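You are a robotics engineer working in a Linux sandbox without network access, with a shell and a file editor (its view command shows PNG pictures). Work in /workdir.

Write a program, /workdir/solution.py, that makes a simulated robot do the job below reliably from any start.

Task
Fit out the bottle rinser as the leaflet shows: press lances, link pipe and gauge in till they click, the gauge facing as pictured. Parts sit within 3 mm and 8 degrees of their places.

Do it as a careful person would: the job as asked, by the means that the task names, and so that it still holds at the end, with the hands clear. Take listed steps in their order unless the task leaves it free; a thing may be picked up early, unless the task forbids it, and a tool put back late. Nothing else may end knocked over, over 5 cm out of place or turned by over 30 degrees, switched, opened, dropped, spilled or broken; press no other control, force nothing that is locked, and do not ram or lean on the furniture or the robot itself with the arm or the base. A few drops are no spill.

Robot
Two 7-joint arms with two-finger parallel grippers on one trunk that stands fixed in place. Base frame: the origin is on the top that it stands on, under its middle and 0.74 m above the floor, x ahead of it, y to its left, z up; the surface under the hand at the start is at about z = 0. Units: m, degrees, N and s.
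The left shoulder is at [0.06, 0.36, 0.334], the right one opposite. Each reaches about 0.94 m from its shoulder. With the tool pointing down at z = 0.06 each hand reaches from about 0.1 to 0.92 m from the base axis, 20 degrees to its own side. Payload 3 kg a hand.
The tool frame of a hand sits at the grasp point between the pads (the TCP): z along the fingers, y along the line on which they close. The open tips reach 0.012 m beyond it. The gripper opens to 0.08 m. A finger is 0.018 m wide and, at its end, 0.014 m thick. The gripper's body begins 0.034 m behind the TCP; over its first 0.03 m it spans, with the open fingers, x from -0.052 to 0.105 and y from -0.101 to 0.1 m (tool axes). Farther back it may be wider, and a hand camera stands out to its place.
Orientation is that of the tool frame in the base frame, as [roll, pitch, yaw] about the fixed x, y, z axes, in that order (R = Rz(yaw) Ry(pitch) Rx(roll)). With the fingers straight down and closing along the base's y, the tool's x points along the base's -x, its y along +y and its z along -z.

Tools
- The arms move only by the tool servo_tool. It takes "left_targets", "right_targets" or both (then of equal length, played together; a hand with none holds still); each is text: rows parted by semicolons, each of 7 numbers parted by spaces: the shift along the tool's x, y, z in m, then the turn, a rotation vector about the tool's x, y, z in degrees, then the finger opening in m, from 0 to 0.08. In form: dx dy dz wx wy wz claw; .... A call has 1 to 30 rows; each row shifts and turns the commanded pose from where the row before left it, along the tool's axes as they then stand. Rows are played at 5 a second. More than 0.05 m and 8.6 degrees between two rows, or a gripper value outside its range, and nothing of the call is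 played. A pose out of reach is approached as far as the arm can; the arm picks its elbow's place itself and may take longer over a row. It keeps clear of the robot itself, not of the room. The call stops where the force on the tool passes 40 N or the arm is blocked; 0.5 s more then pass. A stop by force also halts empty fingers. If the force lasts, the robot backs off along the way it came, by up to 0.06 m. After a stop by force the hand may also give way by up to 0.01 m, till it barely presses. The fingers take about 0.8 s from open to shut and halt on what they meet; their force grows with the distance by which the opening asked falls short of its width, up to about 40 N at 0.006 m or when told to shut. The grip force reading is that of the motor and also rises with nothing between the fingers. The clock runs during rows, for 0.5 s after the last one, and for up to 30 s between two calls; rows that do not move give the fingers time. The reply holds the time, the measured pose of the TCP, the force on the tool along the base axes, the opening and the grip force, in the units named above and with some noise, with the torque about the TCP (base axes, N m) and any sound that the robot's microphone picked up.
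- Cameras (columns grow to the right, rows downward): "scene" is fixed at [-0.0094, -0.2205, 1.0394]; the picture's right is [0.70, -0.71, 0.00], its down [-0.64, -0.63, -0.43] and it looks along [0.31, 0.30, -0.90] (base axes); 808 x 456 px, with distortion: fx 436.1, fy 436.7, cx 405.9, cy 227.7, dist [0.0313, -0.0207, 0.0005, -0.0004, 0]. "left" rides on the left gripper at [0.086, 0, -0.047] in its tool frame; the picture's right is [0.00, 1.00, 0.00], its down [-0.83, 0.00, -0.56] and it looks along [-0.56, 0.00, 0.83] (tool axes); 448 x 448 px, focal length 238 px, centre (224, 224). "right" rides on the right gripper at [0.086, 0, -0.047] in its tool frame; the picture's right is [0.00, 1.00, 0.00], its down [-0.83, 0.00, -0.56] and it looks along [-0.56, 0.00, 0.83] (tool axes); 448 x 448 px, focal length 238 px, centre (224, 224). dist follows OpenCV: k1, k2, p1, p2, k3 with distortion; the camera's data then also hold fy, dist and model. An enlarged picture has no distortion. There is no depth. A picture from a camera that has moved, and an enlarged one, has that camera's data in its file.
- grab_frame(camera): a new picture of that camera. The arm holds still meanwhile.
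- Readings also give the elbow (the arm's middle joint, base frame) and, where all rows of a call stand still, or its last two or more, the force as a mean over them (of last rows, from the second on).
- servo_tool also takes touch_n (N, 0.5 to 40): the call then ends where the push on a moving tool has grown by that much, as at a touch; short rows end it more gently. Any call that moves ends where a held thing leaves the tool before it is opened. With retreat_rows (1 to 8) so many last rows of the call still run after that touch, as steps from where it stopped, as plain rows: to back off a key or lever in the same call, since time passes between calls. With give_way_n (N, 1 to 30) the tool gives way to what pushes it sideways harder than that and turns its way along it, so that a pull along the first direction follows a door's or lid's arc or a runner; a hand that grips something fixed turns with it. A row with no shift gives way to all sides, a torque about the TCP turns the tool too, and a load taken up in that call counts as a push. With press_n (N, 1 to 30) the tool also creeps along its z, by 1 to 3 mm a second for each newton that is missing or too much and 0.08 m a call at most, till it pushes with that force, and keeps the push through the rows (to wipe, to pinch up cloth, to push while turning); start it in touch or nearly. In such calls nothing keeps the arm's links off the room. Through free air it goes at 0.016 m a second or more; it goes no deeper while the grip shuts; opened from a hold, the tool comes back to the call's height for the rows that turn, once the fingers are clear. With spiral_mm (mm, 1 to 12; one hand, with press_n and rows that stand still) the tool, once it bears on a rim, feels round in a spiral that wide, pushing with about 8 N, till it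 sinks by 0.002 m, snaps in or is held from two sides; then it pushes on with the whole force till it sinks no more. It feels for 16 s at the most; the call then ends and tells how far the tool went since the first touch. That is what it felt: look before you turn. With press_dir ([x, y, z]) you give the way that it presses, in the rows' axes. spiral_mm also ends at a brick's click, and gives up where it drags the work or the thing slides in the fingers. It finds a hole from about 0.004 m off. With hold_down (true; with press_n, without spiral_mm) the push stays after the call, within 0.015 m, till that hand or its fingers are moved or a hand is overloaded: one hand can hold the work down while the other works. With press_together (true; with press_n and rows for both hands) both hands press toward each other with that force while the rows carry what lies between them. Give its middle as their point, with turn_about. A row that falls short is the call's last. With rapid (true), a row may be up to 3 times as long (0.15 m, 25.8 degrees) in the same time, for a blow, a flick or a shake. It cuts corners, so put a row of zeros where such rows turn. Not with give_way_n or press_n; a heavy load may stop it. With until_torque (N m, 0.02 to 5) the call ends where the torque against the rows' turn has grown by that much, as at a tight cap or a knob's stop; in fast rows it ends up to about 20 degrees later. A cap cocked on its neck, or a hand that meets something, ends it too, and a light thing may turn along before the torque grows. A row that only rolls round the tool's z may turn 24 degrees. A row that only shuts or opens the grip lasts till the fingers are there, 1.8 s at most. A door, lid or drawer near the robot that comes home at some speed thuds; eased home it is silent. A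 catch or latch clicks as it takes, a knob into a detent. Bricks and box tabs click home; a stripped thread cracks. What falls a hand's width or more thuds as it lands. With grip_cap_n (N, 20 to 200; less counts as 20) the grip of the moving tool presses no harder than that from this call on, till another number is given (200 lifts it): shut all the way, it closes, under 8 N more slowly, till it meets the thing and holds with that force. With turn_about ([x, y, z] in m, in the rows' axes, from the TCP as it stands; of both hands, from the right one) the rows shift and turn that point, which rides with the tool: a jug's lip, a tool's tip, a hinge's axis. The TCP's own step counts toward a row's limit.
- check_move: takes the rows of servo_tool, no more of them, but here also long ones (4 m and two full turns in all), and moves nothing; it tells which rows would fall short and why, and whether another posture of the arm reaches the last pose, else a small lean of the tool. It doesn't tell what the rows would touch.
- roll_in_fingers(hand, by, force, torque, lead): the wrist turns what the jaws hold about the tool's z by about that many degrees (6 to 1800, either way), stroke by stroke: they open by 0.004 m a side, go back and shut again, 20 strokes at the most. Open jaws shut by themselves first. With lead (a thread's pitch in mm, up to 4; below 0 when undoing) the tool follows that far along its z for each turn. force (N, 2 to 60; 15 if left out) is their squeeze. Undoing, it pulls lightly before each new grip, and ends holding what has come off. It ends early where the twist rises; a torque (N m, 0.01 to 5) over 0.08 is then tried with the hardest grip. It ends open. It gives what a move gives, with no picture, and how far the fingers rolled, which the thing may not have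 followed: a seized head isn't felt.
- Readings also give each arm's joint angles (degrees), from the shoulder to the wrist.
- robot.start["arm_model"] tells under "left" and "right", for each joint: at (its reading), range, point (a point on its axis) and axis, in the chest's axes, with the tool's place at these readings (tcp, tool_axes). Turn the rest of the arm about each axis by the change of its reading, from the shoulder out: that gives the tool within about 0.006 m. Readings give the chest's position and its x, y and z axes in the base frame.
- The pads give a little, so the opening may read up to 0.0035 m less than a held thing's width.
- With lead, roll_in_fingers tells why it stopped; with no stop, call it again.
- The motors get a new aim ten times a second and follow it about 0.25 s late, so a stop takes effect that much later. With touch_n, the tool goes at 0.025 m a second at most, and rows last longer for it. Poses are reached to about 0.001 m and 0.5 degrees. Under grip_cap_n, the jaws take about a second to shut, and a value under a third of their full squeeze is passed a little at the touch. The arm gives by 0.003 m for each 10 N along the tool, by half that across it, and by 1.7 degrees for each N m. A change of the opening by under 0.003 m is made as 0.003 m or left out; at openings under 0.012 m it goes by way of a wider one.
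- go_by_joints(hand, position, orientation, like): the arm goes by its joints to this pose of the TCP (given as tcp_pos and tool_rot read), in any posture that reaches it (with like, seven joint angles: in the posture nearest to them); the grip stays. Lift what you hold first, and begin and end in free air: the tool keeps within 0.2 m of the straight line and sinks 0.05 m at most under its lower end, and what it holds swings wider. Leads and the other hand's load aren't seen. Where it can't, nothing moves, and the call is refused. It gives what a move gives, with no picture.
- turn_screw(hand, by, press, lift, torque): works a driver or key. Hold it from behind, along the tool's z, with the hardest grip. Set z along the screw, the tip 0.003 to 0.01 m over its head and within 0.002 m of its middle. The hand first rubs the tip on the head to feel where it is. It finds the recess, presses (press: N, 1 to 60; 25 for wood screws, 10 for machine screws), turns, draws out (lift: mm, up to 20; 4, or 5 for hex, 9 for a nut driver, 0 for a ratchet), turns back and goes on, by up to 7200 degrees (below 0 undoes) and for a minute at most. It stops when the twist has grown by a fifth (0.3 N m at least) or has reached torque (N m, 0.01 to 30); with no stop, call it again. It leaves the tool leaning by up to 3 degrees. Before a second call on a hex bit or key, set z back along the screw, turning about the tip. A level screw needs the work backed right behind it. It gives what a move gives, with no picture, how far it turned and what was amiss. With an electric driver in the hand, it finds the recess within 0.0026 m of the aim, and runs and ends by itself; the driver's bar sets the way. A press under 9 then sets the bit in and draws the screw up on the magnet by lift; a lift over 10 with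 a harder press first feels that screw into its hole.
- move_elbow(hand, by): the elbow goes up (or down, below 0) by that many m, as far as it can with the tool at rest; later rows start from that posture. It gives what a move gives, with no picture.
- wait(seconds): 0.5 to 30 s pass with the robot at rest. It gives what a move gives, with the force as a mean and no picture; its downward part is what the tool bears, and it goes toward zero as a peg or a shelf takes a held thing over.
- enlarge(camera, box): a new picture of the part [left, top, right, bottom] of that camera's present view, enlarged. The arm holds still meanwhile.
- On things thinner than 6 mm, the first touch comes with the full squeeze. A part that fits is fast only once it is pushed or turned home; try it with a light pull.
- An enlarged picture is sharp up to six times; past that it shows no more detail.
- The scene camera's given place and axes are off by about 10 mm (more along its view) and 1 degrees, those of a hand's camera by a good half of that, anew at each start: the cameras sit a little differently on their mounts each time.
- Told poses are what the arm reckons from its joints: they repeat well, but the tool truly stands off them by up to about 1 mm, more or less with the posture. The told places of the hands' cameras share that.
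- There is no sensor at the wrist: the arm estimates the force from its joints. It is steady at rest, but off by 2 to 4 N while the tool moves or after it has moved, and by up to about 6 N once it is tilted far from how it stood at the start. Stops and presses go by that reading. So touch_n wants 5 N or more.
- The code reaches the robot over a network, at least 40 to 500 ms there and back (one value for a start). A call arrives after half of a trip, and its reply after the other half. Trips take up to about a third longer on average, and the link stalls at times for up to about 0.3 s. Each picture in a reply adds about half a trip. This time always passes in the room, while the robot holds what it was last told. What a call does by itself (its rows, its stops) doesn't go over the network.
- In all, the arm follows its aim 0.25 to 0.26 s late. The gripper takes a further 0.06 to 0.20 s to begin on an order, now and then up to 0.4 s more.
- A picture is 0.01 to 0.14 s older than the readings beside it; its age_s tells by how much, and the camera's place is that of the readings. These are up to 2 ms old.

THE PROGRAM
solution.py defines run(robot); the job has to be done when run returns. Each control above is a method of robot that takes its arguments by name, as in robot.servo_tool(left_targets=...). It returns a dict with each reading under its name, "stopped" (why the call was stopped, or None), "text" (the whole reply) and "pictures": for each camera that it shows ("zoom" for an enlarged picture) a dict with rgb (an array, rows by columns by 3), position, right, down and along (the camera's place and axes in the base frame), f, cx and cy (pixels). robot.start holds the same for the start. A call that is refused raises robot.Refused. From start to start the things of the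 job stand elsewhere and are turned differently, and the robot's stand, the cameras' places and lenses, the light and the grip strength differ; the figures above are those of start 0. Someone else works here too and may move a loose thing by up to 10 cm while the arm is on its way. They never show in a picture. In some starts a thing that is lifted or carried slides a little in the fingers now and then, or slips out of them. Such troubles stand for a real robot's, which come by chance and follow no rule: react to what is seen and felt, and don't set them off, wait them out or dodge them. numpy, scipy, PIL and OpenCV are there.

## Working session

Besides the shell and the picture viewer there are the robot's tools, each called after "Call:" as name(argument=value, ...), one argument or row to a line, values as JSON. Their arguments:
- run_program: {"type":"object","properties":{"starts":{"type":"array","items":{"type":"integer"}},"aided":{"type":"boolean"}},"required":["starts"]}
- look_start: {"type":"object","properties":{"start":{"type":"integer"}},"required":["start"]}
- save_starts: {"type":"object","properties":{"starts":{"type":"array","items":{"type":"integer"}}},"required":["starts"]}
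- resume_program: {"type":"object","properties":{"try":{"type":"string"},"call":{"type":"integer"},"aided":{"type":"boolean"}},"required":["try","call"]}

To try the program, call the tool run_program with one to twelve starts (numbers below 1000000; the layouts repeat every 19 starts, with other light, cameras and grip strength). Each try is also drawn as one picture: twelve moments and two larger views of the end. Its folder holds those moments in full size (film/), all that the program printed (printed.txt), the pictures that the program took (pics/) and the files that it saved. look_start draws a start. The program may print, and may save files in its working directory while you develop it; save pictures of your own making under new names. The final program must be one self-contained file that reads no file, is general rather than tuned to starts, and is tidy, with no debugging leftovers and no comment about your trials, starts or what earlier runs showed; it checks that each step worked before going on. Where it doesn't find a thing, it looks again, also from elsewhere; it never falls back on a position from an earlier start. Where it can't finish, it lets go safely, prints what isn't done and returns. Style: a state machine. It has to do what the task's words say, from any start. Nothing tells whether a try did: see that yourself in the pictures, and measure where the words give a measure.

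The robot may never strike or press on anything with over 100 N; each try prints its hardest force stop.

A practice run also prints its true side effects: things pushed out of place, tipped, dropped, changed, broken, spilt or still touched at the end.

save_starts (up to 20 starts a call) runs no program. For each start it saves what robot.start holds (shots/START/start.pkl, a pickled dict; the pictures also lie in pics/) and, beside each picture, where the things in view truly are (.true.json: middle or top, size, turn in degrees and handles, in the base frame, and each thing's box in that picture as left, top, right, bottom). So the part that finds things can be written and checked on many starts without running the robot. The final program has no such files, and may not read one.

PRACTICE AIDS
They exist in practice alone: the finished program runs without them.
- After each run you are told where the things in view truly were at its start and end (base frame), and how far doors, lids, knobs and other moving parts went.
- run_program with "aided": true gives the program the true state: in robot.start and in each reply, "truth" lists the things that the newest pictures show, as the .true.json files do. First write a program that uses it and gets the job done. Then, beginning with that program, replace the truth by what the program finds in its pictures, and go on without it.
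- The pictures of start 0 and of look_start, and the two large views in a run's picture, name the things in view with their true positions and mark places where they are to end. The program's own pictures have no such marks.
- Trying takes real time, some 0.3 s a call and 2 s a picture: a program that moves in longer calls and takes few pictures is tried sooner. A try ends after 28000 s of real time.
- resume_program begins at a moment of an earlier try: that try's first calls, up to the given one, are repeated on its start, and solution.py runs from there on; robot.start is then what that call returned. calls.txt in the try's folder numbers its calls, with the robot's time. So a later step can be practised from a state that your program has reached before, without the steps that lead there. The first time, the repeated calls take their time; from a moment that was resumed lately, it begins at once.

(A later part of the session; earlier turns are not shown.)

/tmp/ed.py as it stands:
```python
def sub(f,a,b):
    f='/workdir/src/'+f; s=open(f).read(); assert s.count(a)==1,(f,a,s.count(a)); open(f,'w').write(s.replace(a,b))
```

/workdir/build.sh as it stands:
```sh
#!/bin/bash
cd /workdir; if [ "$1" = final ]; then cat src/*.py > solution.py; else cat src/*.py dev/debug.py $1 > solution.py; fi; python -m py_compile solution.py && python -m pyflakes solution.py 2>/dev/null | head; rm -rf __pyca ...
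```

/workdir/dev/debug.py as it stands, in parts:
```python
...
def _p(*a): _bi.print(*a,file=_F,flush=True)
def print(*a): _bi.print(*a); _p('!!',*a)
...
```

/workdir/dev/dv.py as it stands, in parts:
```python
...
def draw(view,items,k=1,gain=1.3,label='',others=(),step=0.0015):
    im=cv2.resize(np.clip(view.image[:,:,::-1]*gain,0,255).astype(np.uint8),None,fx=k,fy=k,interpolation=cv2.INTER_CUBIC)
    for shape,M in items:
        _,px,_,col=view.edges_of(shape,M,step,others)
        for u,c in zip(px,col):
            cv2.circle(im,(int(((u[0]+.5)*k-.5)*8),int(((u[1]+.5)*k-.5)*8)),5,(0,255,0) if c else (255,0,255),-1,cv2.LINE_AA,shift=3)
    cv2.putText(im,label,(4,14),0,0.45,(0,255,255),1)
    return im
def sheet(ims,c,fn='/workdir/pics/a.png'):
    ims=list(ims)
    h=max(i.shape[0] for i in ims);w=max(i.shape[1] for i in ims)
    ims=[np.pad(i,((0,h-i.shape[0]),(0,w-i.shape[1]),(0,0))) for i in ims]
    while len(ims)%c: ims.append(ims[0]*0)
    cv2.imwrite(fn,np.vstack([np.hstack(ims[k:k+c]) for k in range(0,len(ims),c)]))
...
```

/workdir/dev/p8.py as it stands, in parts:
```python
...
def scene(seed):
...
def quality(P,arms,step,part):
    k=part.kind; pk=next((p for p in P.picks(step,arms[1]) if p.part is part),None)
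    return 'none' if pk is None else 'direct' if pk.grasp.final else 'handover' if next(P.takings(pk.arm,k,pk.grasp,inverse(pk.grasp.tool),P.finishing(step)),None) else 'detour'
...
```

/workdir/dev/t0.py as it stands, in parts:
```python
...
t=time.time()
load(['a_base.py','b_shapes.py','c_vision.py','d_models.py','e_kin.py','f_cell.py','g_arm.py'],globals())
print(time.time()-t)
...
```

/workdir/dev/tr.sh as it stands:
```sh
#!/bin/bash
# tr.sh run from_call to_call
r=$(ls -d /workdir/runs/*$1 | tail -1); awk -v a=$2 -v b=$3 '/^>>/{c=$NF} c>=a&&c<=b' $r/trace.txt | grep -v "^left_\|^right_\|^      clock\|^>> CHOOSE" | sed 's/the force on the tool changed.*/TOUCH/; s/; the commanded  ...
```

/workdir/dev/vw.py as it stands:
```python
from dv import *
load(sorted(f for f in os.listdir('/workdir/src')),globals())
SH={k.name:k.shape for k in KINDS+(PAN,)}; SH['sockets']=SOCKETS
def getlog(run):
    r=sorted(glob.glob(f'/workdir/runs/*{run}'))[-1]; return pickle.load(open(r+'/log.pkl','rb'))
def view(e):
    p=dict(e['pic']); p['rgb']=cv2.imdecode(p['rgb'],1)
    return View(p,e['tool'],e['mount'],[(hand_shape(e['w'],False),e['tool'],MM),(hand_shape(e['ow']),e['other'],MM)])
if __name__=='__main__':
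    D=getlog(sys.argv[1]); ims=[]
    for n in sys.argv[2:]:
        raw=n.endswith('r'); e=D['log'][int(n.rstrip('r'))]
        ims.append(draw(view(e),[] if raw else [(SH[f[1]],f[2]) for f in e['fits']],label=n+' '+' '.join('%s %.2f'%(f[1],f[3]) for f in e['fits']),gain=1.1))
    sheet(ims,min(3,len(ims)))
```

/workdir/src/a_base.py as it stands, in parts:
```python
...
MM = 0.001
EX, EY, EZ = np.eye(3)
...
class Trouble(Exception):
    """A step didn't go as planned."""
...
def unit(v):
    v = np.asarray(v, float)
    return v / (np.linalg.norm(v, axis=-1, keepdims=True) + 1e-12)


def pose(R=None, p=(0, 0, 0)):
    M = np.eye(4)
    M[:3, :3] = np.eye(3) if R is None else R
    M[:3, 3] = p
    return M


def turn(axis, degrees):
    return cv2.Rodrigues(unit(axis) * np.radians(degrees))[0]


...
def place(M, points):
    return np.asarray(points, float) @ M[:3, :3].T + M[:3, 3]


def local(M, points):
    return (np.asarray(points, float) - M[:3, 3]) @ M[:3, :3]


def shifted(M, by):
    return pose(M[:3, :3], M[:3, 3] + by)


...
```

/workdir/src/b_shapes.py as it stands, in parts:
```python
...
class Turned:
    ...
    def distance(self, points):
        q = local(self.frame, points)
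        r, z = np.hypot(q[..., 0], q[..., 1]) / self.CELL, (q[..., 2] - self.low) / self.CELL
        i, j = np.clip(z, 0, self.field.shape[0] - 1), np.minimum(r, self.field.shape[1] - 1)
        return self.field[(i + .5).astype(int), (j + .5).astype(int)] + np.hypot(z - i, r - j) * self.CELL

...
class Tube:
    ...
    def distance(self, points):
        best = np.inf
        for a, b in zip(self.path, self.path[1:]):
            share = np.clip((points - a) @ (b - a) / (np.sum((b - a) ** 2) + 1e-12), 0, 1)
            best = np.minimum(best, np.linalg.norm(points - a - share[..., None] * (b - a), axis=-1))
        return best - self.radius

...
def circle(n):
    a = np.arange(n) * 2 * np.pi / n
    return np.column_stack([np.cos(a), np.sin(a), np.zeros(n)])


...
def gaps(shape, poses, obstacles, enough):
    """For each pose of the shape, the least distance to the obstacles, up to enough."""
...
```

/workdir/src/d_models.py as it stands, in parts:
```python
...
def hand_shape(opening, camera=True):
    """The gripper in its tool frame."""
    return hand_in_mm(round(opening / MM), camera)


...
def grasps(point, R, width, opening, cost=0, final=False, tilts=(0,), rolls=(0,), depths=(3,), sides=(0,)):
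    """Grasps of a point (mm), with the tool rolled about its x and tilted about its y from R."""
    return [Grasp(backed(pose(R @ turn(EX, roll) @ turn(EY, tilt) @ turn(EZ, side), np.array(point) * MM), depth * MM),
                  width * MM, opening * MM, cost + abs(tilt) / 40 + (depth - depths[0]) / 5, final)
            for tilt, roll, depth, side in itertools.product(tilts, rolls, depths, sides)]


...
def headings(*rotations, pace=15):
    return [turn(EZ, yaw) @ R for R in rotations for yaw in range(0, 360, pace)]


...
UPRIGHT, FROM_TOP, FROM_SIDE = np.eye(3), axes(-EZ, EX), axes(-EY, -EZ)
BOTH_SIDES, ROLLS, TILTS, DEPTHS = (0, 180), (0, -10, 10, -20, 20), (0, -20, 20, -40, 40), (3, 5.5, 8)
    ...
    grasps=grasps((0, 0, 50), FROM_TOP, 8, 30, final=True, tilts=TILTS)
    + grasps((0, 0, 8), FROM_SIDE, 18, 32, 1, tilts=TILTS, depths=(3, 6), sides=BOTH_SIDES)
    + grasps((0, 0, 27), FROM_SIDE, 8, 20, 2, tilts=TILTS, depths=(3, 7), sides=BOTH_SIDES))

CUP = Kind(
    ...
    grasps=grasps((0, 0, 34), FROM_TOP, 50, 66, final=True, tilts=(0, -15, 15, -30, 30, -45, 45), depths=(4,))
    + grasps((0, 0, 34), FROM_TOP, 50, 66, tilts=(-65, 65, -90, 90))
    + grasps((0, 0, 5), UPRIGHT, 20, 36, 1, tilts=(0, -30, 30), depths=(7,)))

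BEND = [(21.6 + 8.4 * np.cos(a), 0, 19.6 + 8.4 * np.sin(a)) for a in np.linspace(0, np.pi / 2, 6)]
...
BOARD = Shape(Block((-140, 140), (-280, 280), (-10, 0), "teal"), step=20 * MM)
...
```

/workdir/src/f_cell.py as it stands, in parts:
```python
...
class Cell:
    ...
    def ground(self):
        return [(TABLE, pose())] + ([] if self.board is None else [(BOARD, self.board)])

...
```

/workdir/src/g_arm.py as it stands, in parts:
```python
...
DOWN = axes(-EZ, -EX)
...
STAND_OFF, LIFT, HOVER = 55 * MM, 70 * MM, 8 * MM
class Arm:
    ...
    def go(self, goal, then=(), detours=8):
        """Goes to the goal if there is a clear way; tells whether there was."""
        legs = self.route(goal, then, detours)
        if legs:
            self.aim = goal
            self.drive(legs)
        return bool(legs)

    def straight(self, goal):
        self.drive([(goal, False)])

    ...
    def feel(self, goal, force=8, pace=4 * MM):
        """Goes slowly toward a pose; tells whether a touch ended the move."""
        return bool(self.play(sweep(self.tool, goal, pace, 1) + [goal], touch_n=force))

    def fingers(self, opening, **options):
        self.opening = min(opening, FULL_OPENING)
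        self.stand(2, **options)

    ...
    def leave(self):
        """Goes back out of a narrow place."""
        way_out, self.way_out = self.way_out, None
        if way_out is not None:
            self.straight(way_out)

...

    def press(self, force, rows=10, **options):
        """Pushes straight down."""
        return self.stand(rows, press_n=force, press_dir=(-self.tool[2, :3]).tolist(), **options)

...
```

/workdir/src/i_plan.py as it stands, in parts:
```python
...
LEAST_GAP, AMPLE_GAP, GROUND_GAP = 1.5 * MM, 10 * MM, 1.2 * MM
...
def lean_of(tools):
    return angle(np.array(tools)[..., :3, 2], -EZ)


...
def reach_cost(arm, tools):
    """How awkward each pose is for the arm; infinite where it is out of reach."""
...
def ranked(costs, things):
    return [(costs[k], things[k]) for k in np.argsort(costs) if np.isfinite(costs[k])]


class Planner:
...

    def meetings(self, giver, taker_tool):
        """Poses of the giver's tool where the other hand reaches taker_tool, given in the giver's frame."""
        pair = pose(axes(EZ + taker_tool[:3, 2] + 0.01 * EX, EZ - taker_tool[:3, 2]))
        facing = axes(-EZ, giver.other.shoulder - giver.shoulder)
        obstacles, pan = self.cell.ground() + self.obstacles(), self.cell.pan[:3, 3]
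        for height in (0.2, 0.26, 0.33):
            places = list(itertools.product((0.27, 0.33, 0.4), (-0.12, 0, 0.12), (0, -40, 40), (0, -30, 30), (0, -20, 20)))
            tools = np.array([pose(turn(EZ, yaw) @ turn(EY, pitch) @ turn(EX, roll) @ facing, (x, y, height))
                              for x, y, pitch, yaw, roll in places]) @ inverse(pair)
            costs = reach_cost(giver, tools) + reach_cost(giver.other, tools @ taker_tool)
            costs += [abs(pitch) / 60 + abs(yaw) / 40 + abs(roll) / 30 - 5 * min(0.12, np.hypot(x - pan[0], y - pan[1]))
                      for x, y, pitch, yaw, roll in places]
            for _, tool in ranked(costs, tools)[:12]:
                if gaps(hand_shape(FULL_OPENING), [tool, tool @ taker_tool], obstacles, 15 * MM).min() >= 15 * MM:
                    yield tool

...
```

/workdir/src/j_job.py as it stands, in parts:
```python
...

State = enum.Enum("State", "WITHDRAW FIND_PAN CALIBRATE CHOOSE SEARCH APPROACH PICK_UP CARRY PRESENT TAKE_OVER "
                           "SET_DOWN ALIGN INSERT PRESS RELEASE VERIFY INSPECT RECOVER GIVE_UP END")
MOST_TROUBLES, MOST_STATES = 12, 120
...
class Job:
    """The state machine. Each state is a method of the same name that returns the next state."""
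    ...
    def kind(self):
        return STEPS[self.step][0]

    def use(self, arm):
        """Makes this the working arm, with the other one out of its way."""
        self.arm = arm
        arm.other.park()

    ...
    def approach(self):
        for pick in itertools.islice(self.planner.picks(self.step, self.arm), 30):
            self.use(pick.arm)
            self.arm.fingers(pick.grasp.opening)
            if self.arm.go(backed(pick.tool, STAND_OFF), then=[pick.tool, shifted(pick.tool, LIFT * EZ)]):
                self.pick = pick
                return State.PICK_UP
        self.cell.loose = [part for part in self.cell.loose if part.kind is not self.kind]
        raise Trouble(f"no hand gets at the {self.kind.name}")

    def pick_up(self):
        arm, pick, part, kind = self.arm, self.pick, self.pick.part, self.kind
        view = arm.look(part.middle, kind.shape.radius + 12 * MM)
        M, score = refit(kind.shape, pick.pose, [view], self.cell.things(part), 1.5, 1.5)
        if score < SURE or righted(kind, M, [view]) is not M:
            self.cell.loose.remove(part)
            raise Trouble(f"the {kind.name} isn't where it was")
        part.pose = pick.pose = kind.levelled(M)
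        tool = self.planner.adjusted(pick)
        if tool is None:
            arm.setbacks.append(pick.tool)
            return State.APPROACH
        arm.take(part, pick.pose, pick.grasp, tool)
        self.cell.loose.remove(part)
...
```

View /workdir/pics/a.png

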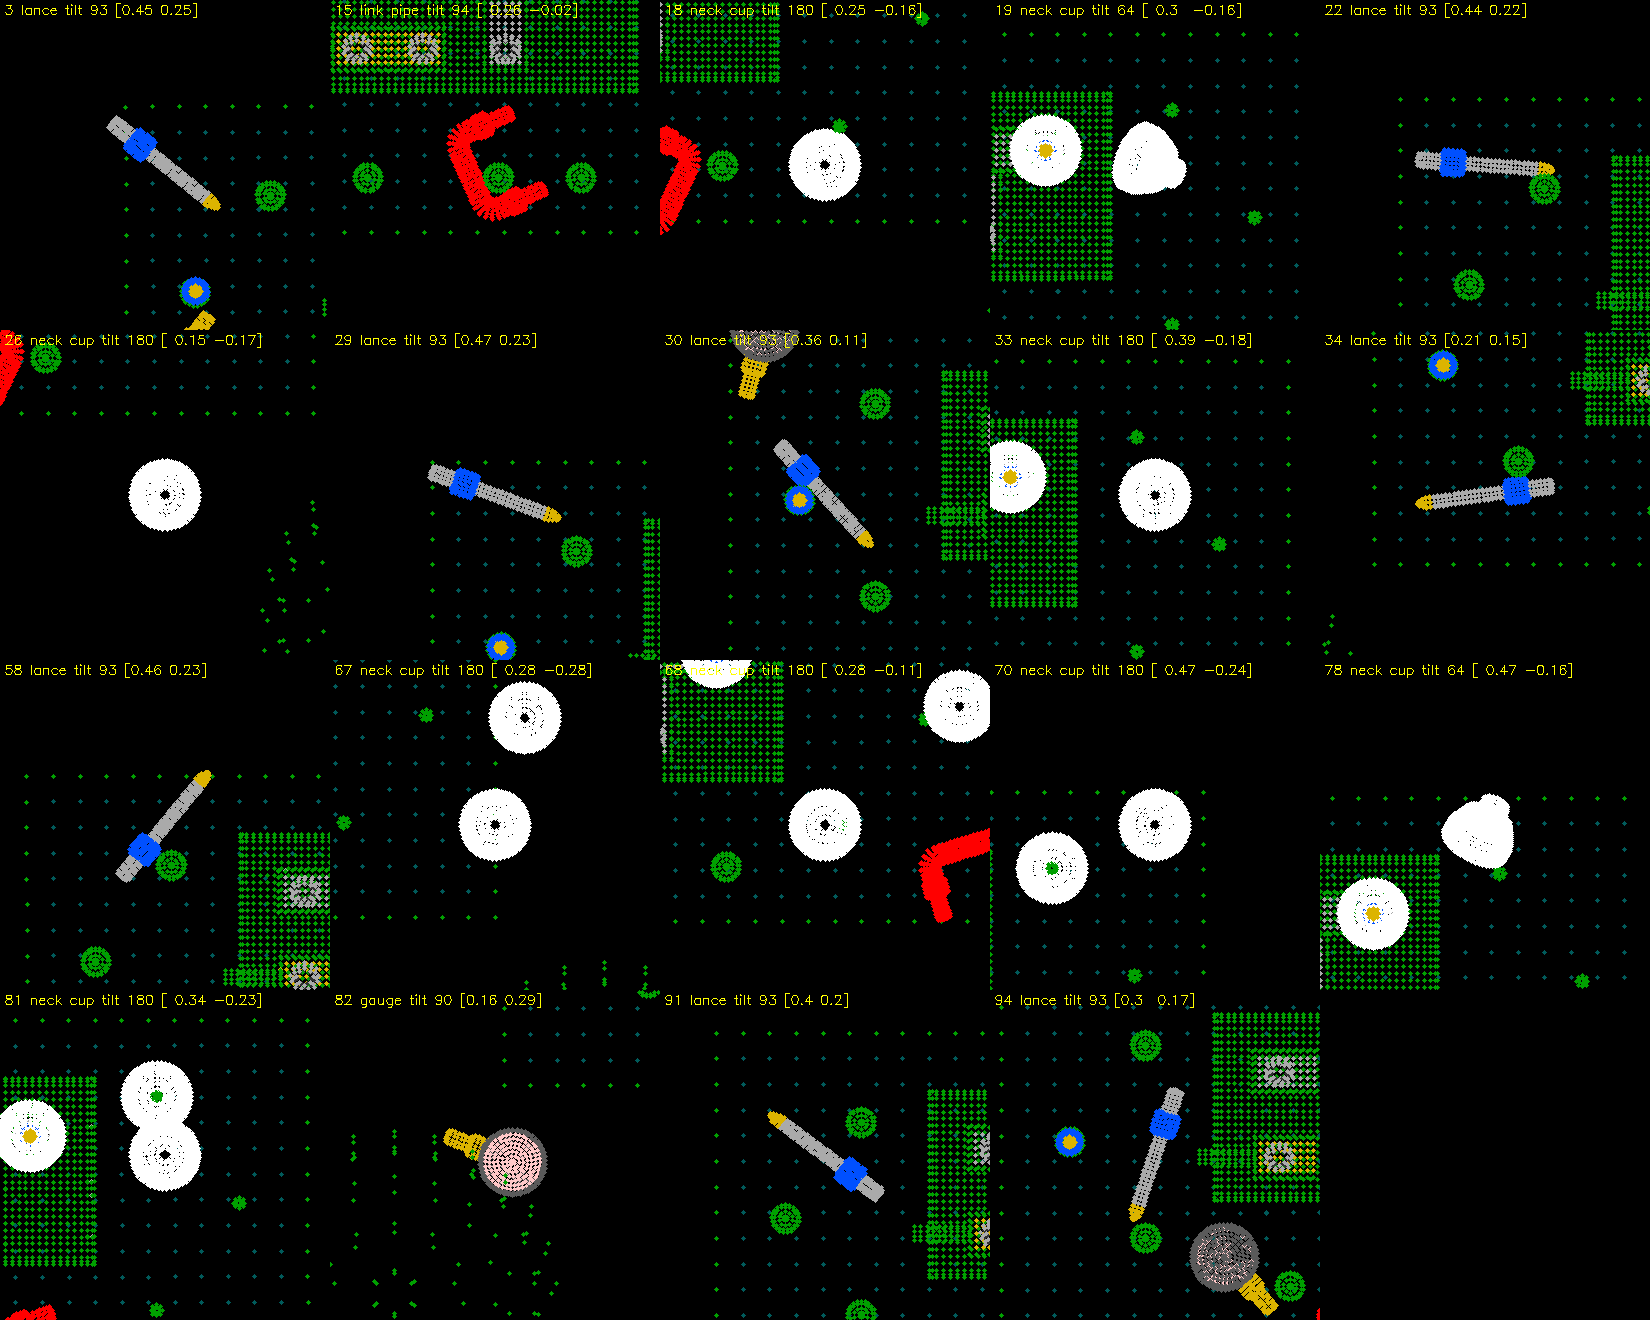

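```bash
cd /workdir && PYTHONPATH=/tmp python - <<'E'
from ed import sub
sub('d_models.py','''    + grasps((0, 0, 8), FROM_SIDE, 18, 32, 1, tilts=TILTS, depths=(3, 6), sides=BOTH_SIDES)
    + grasps((0, 0, 27), FROM_SIDE, 8, 20, 2, tilts=TILTS, depths=(3, 7), sides=BOTH_SIDES))
''','''    + grasps((0, 0, 8), FROM_SIDE, 18, 26, 1, tilts=TILTS, depths=(3, 6), sides=BOTH_SIDES)
    + grasps((0, 0, -13), FROM_SIDE, 10, 18, 2, tilts=TILTS[:3], depths=(4,), sides=BOTH_SIDES)
    + [g for z in (28, 40, 52, 64) for g in grasps((0, 0, z), FROM_SIDE, 8, 16, 2, tilts=TILTS[:3],
                                                  depths=(7, 9), sides=BOTH_SIDES)])
''')
sub('d_models.py','''    + grasps((0, 0, 34), FROM_TOP, 50, 66, tilts=(-65, 65, -90, 90))
    + grasps((0, 0, 5), UPRIGHT, 20, 36, 1, tilts=(0, -30, 30), depths=(7,)))
''','''    + grasps((0, 0, 34), FROM_TOP, 50, 60, tilts=(-65, 65, -90, 90), depths=(3, 8))
    + grasps((0, 0, 34), UPRIGHT, 50, 60, 1, tilts=(0, -20, 20), depths=(8, 11))
    + grasps((0, 0, 2), UPRIGHT, 20, 30, 1, tilts=(0, -20, 20), depths=(7,)))
''')
sub('i_plan.py','''    def meetings(self, giver, taker_tool):''','''    def slides(self, part):
        """Shifts that take a part along the ground to a more open place, best first."""
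        obstacles, runs, best = self.obstacles(part), np.arange(0, 81, 5) * MM, []
        step_up = [(BOARD, shifted(self.cell.board, -3 * MM * EZ))]
        for way in circle(24):
            shifts = np.outer(runs, way)
            gap = gaps(part.kind.shape, [shifted(part.pose, shift) for shift in shifts], obstacles + step_up, 0.025)
            above = (part.middle + shifts) * [1, 1, 0] + 0.1 * EZ
            headroom = np.min([shape.distance(local(M, above)) for shape, M in obstacles], 0).clip(None, 0.1)
            outside = np.linalg.norm(np.maximum(0, np.abs(local(self.cell.board, above)[:, :2]) - (0.1, 0.25)), axis=1)
            free = (np.minimum.accumulate(gap) > min(gap[0], 2 * MM) - MM) & (runs > 15 * MM)
            cost = np.where(free, 0.1 * runs + 0.5 * outside - gap - headroom, np.inf)
            best.append((cost.min(), shifts[cost.argmin()]))
        return [shift for _, shift in ranked(*zip(*best))]

    def pushes(self, part):
        """Arms, with their first and last tool poses, that push a hemmed-in part free with shut fingers."""
        hand, around = hand_shape(0), self.cell.ground() + self.obstacles(part)
        points = place(part.pose, part.kind.shape.points) - part.middle
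        for shift, side in itertools.product(self.slides(part), np.array((0, -8, 8, -18, 18)) * MM):
            way, across = unit(shift), unit(np.cross(EZ, shift))
            lane = points[np.abs(points @ across - side) < 8 * MM]
            if not len(lane):
                continue
            spot = part.middle + side * across + ((lane @ way).min() - 20 * MM) * way + points[:, 2].min() * EZ
            tools = [pose(R, spot + (14 + abs(lean) / 8) * MM * EZ)
                     for lean in (0, -25, 25) for R in headings(turn(EY, lean) @ DOWN, pace=30)]
            tools = [M for M, gap in zip(tools, gaps(hand, tools, around + [part.body], 2 * MM)) if gap > LEAST_GAP]
            last = shift + 12 * MM * way
            for arm in self.arms if tools else ():
                for _, tool in ranked(reach_cost(arm, tools) + lean_of(tools) / 30, tools):
                    path = [shifted(tool, s * last + up * EZ) for s in np.linspace(0, 1, 7) for up in (0, 0.02, LIFT)]
                    if gaps(hand, path, around, 2 * MM).min() > LEAST_GAP:
                        yield arm, tool, shifted(tool, last)

    def meetings(self, giver, taker_tool):''')
sub('j_job.py','''                return State.PICK_UP
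        self.cell.loose = [part for part in self.cell.loose if part.kind is not self.kind]
        raise Trouble(f"no hand gets at the {self.kind.name}")
''','''                return State.PICK_UP
        return State.NUDGE

    def nudge(self):
        """Pushes a part that no hand can grip to a more open place, and forgets where it was."""
        part = next(part for part in self.cell.loose if part.kind is self.kind)
        try:
            for arm, first, last in itertools.islice(self.planner.pushes(part), 12):
                self.use(arm)
                arm.fingers(0)
                if arm.go(shifted(first, LIFT * EZ), then=[first, last]):
                    arm.push(first, last)
                    return State.SEARCH
            raise Trouble(f"no hand gets at the {self.kind.name}")
        finally:
            self.cell.loose.remove(part)
''')
sub('j_job.py','''CHOOSE SEARCH APPROACH PICK_UP CARRY PRESENT TAKE_OVER "
                           "SET_DOWN''','''CHOOSE SEARCH APPROACH NUDGE PICK_UP CARRY PRESENT "
                           "TAKE_OVER SET_DOWN''')
sub('g_arm.py','''    def press(self, force, rows=10, **options):''','''    def push(self, first, last):
        """Comes down at the first pose, goes gently along toward the last one and rises."""
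        self.way_out = shifted(first, LIFT * EZ)
        if self.feel(first):
            raise Trouble(f"the {self.name} hand touched something on its way down")
        self.feel(last, force=7)
        self.straight(shifted(self.tool, 3 * MM * unit(first[:3, 3] - last[:3, 3])))
        self.way_out = shifted(self.tool, LIFT * EZ)
        self.leave()

    def press(self, force, rows=10, **options):''')
E
cd dev; cat > p10.py <<'E'
from p8 import *
ims=[]
for seed in map(int,sys.argv[1:]):
    s,cell,arms,P,step,part=scene(seed); out=[]
    for k in range(4):
        r=quality(P,arms,step,part); out.append(r)
        if r!='none': break
        t=time.time(); pu=next(P.pushes(part),None); out.append('%ds'%(time.time()-t))
        if pu is None: out.append('NOPUSH'); break
        sh=pu[2][:3,3]-pu[1][:3,3]; sh=sh-0.014*unit(sh); out.append((sh[:2]*1000).round().tolist())
        part.pose=shifted(part.pose,sh)
    print(seed,part.kind.name,out,flush=True)
E
export OMP_NUM_THREADS=1; time (python p10.py 3 15 18 19 22 26 29 30 33 34 & python p10.py 58 67 68 70 78 81 82 91 94; wait)
```

```text
58 lance ['handover']
67 neck cup ['handover']
68 neck cup ['handover']
70 neck cup ['handover']
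78 neck cup ['detour']
3 lance ['handover']
15 link pipe ['none', '1s', [-11.0, 42.0], 'handover']
81 neck cup ['handover']
82 gauge ['none', '1s', 'NOPUSH']
91 lance ['handover']
18 neck cup ['handover']
94 lance ['handover']
19 neck cup ['detour']
22 lance ['none', '1s', [0.0, 28.0], 'handover']
26 neck cup ['handover']
29 lance ['none', '0s', [-13.0, 13.0], 'handover']
30 lance ['handover']
33 neck cup ['handover']
34 lance ['none', '3s', [-11.0, 42.0], 'detour']
real	3m46.706s
user	5m23.669s
sys	0m0.210s
```

```bash
cd /workdir && cat > dev/drop.py <<'E'

_dropped=set(); _carry=Job.carry; _rng=[]
def _dc(self):
    a=self.arm
    if not _rng: _rng.append(np.random.default_rng(int(abs(a.mount[0,3])*1e8)))
    r=_rng[0]
    if self.step not in _dropped:
        _dropped.add(self.step)
        if self.step in (0,2,3,5,6,7):
            for _ in range(5):
                if a.go(shifted(a.tool@pose(turn(r.normal(size=3),r.uniform(0,15))),np.r_[r.normal(0,0.015,2),r.uniform(0,0.03)]),detours=0): break
            a.fingers(a.grasp.opening+0.01); _p('!! test drop',self.kind.name); a.part=None
            self.searched=False; return State.RECOVER
    return _carry(self)
Job.carry=_dc
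E
./build.sh dev/drop.py
```

```text
(no output)
```

Call:
run_program(
  starts=[1,4,6,11],
  aided=true,
)

```text
start 1: the program ran to its end; ended at 969 s after 648 calls; force stops 0; side effects: none; picture: runs/021_start1/film.png
truly, at the start (base frame, m): neck cup middle [0.386, -0.22, 0.03], turned -90.0 degrees; neck cup middle [0.308, -0.28, 0.03], turned -90.0 degrees; neck cup middle [0.223, -0.313, 0.03], turned 61.0 degrees; spray lance middle [0.376, 0.125, 0.059], turned -90.0 degrees; spray lance middle [0.306, 0.18, 0.059], turned -90.0 degrees; spray lance middle [0.236, 0.125, 0.059], turned -90.0 degrees; link pipe middle [0.19, -0.129, 0.019], turned -158.0 degrees; rinser gauge middle [0.199, -0.23, 0.021], turned -27.0 degrees; rinser leaflet middle [0.567, -0.036, 0.133], turned -88.0 degrees; rinser pan middle [0.331, -0.044, 0.032], turned -90.0 degrees
truly, at the end (base frame, m): neck cup middle [0.357, 0.028, 0.09], turned -60.0 degrees; neck cup middle [0.357, -0.128, 0.09], turned -69.0 degrees; neck cup middle [0.357, -0.05, 0.09], turned 121.0 degrees; spray lance middle [0.357, 0.028, 0.085], turned -159.0 degrees; spray lance middle [0.357, -0.05, 0.085], turned -123.0 degrees; spray lance middle [0.357, -0.128, 0.085], turned -133.0 degrees; link pipe middle [0.295, -0.051, 0.064], turned -90.0 degrees; rinser gauge middle [0.295, 0.028, 0.074], turned -90.0 degrees
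pick_up: the left arm stopped in row 4 (left hand): the held thing left the tool; the commanded pose is now the measured one
The rinser is fitted out.

start 4: the program ran to its end; ended at 953 s after 563 calls; force stops 0; side effects: none; picture: runs/021_start4/film.png
truly, at the start (base frame, m): neck cup middle [0.436, -0.22, 0.03], turned -90.0 degrees; neck cup middle [0.412, -0.353, 0.02], turned -47.0 degrees; neck cup middle [0.239, -0.319, 0.03], turned 9.0 degrees; spray lance middle [0.426, 0.125, 0.059], turned -90.0 degrees; spray lance middle [0.356, 0.18, 0.059], turned -90.0 degrees; spray lance middle [0.286, 0.125, 0.059], turned -90.0 degrees; link pipe middle [0.251, -0.105, 0.038], turned -90.0 degrees; rinser gauge middle [0.212, -0.08, 0.021], turned 174.0 degrees; rinser leaflet middle [0.62, -0.134, 0.133], turned -91.0 degrees; rinser pan middle [0.381, -0.044, 0.032], turned -90.0 degrees; teal work board middle [0.351, -0.05, 0.013], turned -90.0 degrees
truly, at the end (base frame, m): neck cup middle [0.407, 0.027, 0.09], turned 96.0 degrees; neck cup middle [0.407, -0.128, 0.09], turned -4.0 degrees; neck cup middle [0.407, -0.051, 0.09], turned 40.0 degrees; spray lance middle [0.407, -0.128, 0.085], turned -123.0 degrees; spray lance middle [0.407, 0.028, 0.085], turned 45.0 degrees; spray lance middle [0.407, -0.05, 0.085], turned -122.0 degrees; link pipe middle [0.345, -0.051, 0.064], turned -90.0 degrees; rinser gauge middle [0.345, 0.028, 0.074], turned -90.0 degrees
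The rinser is fitted out.

start 6: the program ran to its end; ended at 587 s after 356 calls; force stops 0; side effects: none; picture: runs/021_start6/film.png
truly, at the start (base frame, m): neck cup middle [0.486, -0.16, 0.03], turned 1.0 degrees; neck cup middle [0.345, -0.278, 0.03], turned -42.0 degrees; neck cup middle [0.241, -0.183, 0.03], turned 26.0 degrees; spray lance middle [0.426, 0.175, 0.059], turned -90.0 degrees; spray lance middle [0.356, 0.23, 0.059], turned -90.0 degrees; spray lance middle [0.286, 0.175, 0.059], turned -90.0 degrees; link pipe middle [0.246, 0.171, 0.019], turned 98.0 degrees; rinser gauge middle [0.276, 0.017, 0.021], turned 120.0 degrees; rinser leaflet middle [0.621, 0.0, 0.133], turned -90.0 degrees; rinser pan middle [0.381, 0.006, 0.032], turned -90.0 degrees; teal work board middle [0.351, 0.0, 0.013], turned -90.0 degrees
truly, at the end (base frame, m): neck cup middle [0.486, -0.16, 0.03], turned 1.0 degrees; neck cup middle [0.345, -0.278, 0.03], turned -42.0 degrees; neck cup middle [0.241, -0.183, 0.03], turned 26.0 degrees; spray lance middle [0.51, 0.088, 0.008], turned 167.0 degrees; spray lance middle [0.407, 0.0, 0.085], turned -119.0 degrees; spray lance middle [0.407, -0.078, 0.085], turned -126.0 degrees; link pipe middle [0.246, 0.171, 0.019], turned 98.0 degrees; rinser gauge middle [0.277, 0.017, 0.021], turned 120.0 degrees
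nudge: no hand gets at the lance
nudge: no hand gets at the lance
nudge: no hand gets at the lance
nudge: no hand gets at the lance
nudge: no hand gets at the lance
nudge: no hand gets at the lance
nudge: no hand gets at the lance
nudge: no hand gets at the lance
nudge: no hand gets at the lance
nudge: no hand gets at the lance
nudge: no hand gets at the lance
nudge: no hand gets at the lance
nudge: no hand gets at the lance
Not fitted: 1 x lance, 3 x neck cup, 1 x link pipe, 1 x gauge.

start 11: the program ran to its end; ended at 1022 s after 605 calls; force stops 0; side effects: none; picture: runs/021_start11/film.png
truly, at the start (base frame, m): neck cup middle [0.336, -0.17, 0.03], turned -90.0 degrees; neck cup middle [0.228, -0.262, 0.03], turned -70.0 degrees; neck cup middle [0.135, -0.15, 0.03], turned 16.0 degrees; spray lance middle [0.326, 0.175, 0.059], turned -90.0 degrees; spray lance middle [0.256, 0.23, 0.059], turned -90.0 degrees; spray lance middle [0.186, 0.175, 0.059], turned -90.0 degrees; link pipe middle [0.12, -0.226, 0.015], turned -24.0 degrees; rinser gauge middle [0.125, 0.146, 0.021], turned -57.0 degrees; rinser leaflet middle [0.516, -0.056, 0.133], turned -88.0 degrees; rinser pan middle [0.281, 0.005, 0.032], turned -90.0 degrees; teal work board middle [0.251, 0.0, 0.013], turned -90.0 degrees
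truly, at the end (base frame, m): neck cup middle [0.307, -0.078, 0.09], turned -73.0 degrees; neck cup middle [0.307, -0.001, 0.09], turned -24.0 degrees; neck cup middle [0.307, 0.078, 0.09], turned -3.0 degrees; spray lance middle [0.307, 0.0, 0.085], turned -88.0 degrees; spray lance middle [0.307, 0.078, 0.085], turned 35.0 degrees; spray lance middle [0.307, -0.078, 0.085], turned -135.0 degrees; link pipe middle [0.096, -0.241, 0.014], turned -9.0 degrees; rinser gauge middle [0.125, 0.146, 0.021], turned -57.0 degrees
pick_up: the link pipe isn't where it was
nudge: no hand gets at the link pipe
nudge: no hand gets at the link pipe
nudge: no hand gets at the link pipe
nudge: no hand gets at the link pipe
nudge: no hand gets at the link pipe
nudge: no hand gets at the link pipe
nudge: no hand gets at the link pipe
nudge: no hand gets at the link pipe
nudge: no hand gets at the link pipe
nudge: no hand gets at the link pipe
nudge: no hand gets at the link pipe
nudge: no hand gets at the link pipe
Not fitted: 1 x link pipe, 1 x gauge.
```

```bash
cd /workdir && for r in 021_start1 021_start4 021_start6 021_start11; do echo == $r; grep -h "^!!\|^>> NUDGE\|^>> SET_DOWN\|^   pick \|route.*None" runs/$r/trace.txt | sed 's/  */ /g; s/clock [0-9.]* //' | cut -c1-90 | uniq | awk '/NUDGE/{n++} n<3' ; done | grep -v "lean 0$" | head -90; grep -n "recognise l" runs/021_start6/trace.txt | tail -2;  grep -n "recognise l" runs/021_start11/trace.txt | tail -2
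```

```text
== 021_start1
!! test drop lance
 pick right lance 11 w 0.018000000000000002 at [379.34 203.28 26.48] lean 7
!! test drop lance
 pick right lance 7 w 0.018000000000000002 at [373.43 213. 25.65] lean 14
!! test drop neck cup
 pick left neck cup 1 w 0.05 at [ 223.98 -312.81 47.39] lean 15
 pick left neck cup 5 w 0.05 at [ 306.39 -228.93 40.37] lean 19
!! test drop neck cup
 pick left neck cup 6 w 0.05 at [ 307.99 -223.63 40.37] lean 15
 pick left link pipe 10 w 0.07 at [ 198.18 -147.53 25.72] lean 5
!! test drop link pipe
 pick left link pipe 577 w 0.017 at [ 196.6 -171.4 24.73] lean 3
 pick left gauge 782 w 0.048 at [ 194.36 -240.67 27.59] lean 20
!! test drop gauge
 pick left gauge 782 w 0.048 at [ 194.43 -241.49 26.94] lean 20
>> NUDGE step 7 left call 481
 route left [ 100.79 -187.54 87.83] lean 25 None cpu 0
 pick left gauge 867 w 0.022 at [ 133.01 -241.8 33.49] lean 22
>> SET_DOWN step 7 left call 516
 pick left gauge 869 w 0.022 at [ 356.11 -281.07 43.85] lean 2
>> SET_DOWN step 7 left call 535
 pick left gauge 869 w 0.022 at [ 355.99 -280.93 43.8 ] lean 3
>> SET_DOWN step 7 left call 553
 pick left gauge 869 w 0.022 at [ 356.02 -280.9 43.8 ] lean 3
>> SET_DOWN step 7 left call 569
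 pick left gauge 869 w 0.022 at [ 355.98 -280.91 43.8 ] lean 3
!! pick_up: the left arm stopped in row 4 (left hand): the held thing left the tool; the c
!! The rinser is fitted out.
== 021_start4
!! test drop lance
!! test drop lance
 pick right lance 26 w 0.01 at [325.54 147.24 24.13] lean 4
!! test drop neck cup
 route right [ 412.37 -352.86 92.78] lean 0 None cpu 1
 pick left neck cup 3 w 0.05 at [ 385.98 -237.06 39.7 ] lean 35
!! test drop neck cup
 pick left neck cup 6 w 0.05 at [ 382.17 -214.38 39.73] lean 19
 pick left link pipe 3 w 0.014 at [ 250.32 -104.37 59.6 ] lean 25
!! test drop link pipe
 pick left link pipe 252 w 0.017 at [ 351.75 -155.36 30.09] lean 37
 route right [200.74 -97.45 78.36] lean 10 None cpu 1
!! test drop gauge
 pick left gauge 333 w 0.048 at [128.79 -57.37 24.7 ] lean 20
>> SET_DOWN step 7 left call 498
!! The rinser is fitted out.
== 021_start6
!! test drop lance
>> NUDGE step 2 right call 149
!! nudge: no hand gets at the lance
>> NUDGE step 2 right call 166
!! nudge: no hand gets at the lance
== 021_start11
!! test drop lance
!! test drop lance
 pick right lance 7 w 0.018000000000000002 at [301.21 244.47 25.17] lean 9
!! test drop neck cup
 pick left neck cup 7 w 0.05 at [ 123.48 -192.42 40.78] lean 5
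!! test drop neck cup
 pick left neck cup 6 w 0.05 at [ 152.07 -118.22 41.32] lean 19
 pick left link pipe 533 w 0.017 at [ 151.79 -226.45 25.52] lean 9
!! pick_up: the link pipe isn't where it was
 pick left link pipe 533 w 0.017 at [ 148.36 -223.62 25.58] lean 8
 route left [ 153.53 -229.28 119.95] lean 4 None cpu 1
!! test drop link pipe
 pick left link pipe 533 w 0.017 at [ 148.49 -223.52 25.29] lean 8
>> NUDGE step 6 left call 416
!! nudge: no hand gets at the link pipe
 pick left link pipe 533 w 0.017 at [ 148.49 -223.52 25.29] lean 8
>> NUDGE step 6 left call 433
!! nudge: no hand gets at the link pipe
 pick left link pipe 533 w 0.017 at [ 148.49 -223.52 25.29] lean 8
200:     recognise lance v[93, 94] 0.66 [511.66  86.62   6.29] err [ 1.7 -1.4 -1.7] tilt 90.4/95
201:     recognise lance v[95, 96] 0.77 [510.55  86.71   6.44] err [ 0.6 -1.3 -1.6] tilt 94.8/95
347:     recognise link pipe v[139, 140] 0.76 [  94.24 -243.01   14.56] err [-1.8 -2.   0.6] tilt 84.6/87
348:     recognise link pipe v[141, 142] 0.87 [  94.37 -243.88   14.08] err [-1.6 -2.9  0.1] tilt 86.7/87
```

```bash
cd /workdir/dev && cat > vw2.py <<'E'
from vw import *
ims=[]
for a in sys.argv[1:]:
    run,n=a.split(':'); e=getlog(run)['log'][int(n.rstrip('r'))]
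    ims.append(draw(view(e),[] if n.endswith('r') else [(SH[f[1]],f[2]) for f in e['fits']],label=a,gain=1.1))
sheet(ims,min(3,len(ims)))
E
OMP_NUM_THREADS=1 python vw2.py 021_start6:93r 021_start6:95 021_start6:96 021_start11:139r 021_start11:141 021_start11:142; cd ..; dev/tr.sh 021_start1 481 545 | grep -v "recognise\|^call\|^cpu" | cut -c1-130
```

```text
>> APPROACH step 7 left call 481
pick left gauge 782 w 0.048 at [ 194.43 -241.49 26.94] lean 20
>> NUDGE step 7 left call 481
check 483 left hand would fall short: row 2, 3, 4 (row 2: the arm would meet the robot's body; short by 0.014 m and 5.0 degrees; n
route left [ 100.79 -187.54 87.83] lean 25 None cpu 0
>> SEARCH step 7 left call 493
>> APPROACH step 7 left call 504
pick left gauge 867 w 0.022 at [ 133.01 -241.8 33.49] lean 22
>> PICK_UP step 7 left call 508
refit gauge v[111] 0.95 moved [-0.41 -0.3 -0.36] [-0.36 0.2 -0.09] err [ 0.4 0.3 -0.2] tilt 67.6/68
>> CARRY step 7 left call 515
locate_in_hand gauge v[112] 0.89 moved [-0.2 -0.12 -0.01] [ 0.08 0.02 -0.3 ] err [ 0.5 -0. 0.7] tilt 67.7/68
>> PRESENT step 7 left call 516
>> SET_DOWN step 7 left call 516
>> APPROACH step 7 left call 522
pick left gauge 869 w 0.022 at [ 356.11 -281.07 43.85] lean 2
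>> PICK_UP step 7 left call 526
refit gauge v[113] 0.87 moved [ 0.33 -0.8 0.2 ] [-0.28 -0.26 -0.16] err [ 0.4 -0.4 -0.2] tilt 67.6/68
>> CARRY step 7 left call 534
locate_in_hand gauge v[114] 0.93 moved [-0.29 0.16 0.1 ] [-0.04 -0.16 0.13] err [0.6 0.2 0.5] tilt 67.4/68
>> PRESENT step 7 left call 535
>> SET_DOWN step 7 left call 535
>> APPROACH step 7 left call 541
pick left gauge 869 w 0.022 at [ 355.99 -280.93 43.8 ] lean 3
>> PICK_UP step 7 left call 545
refit gauge v[115] 0.89 moved [-0.22 -0.56 0.48] [0.1 0.13 0.03] err [-0. -0.2 -0.1] tilt 67.4/68
```

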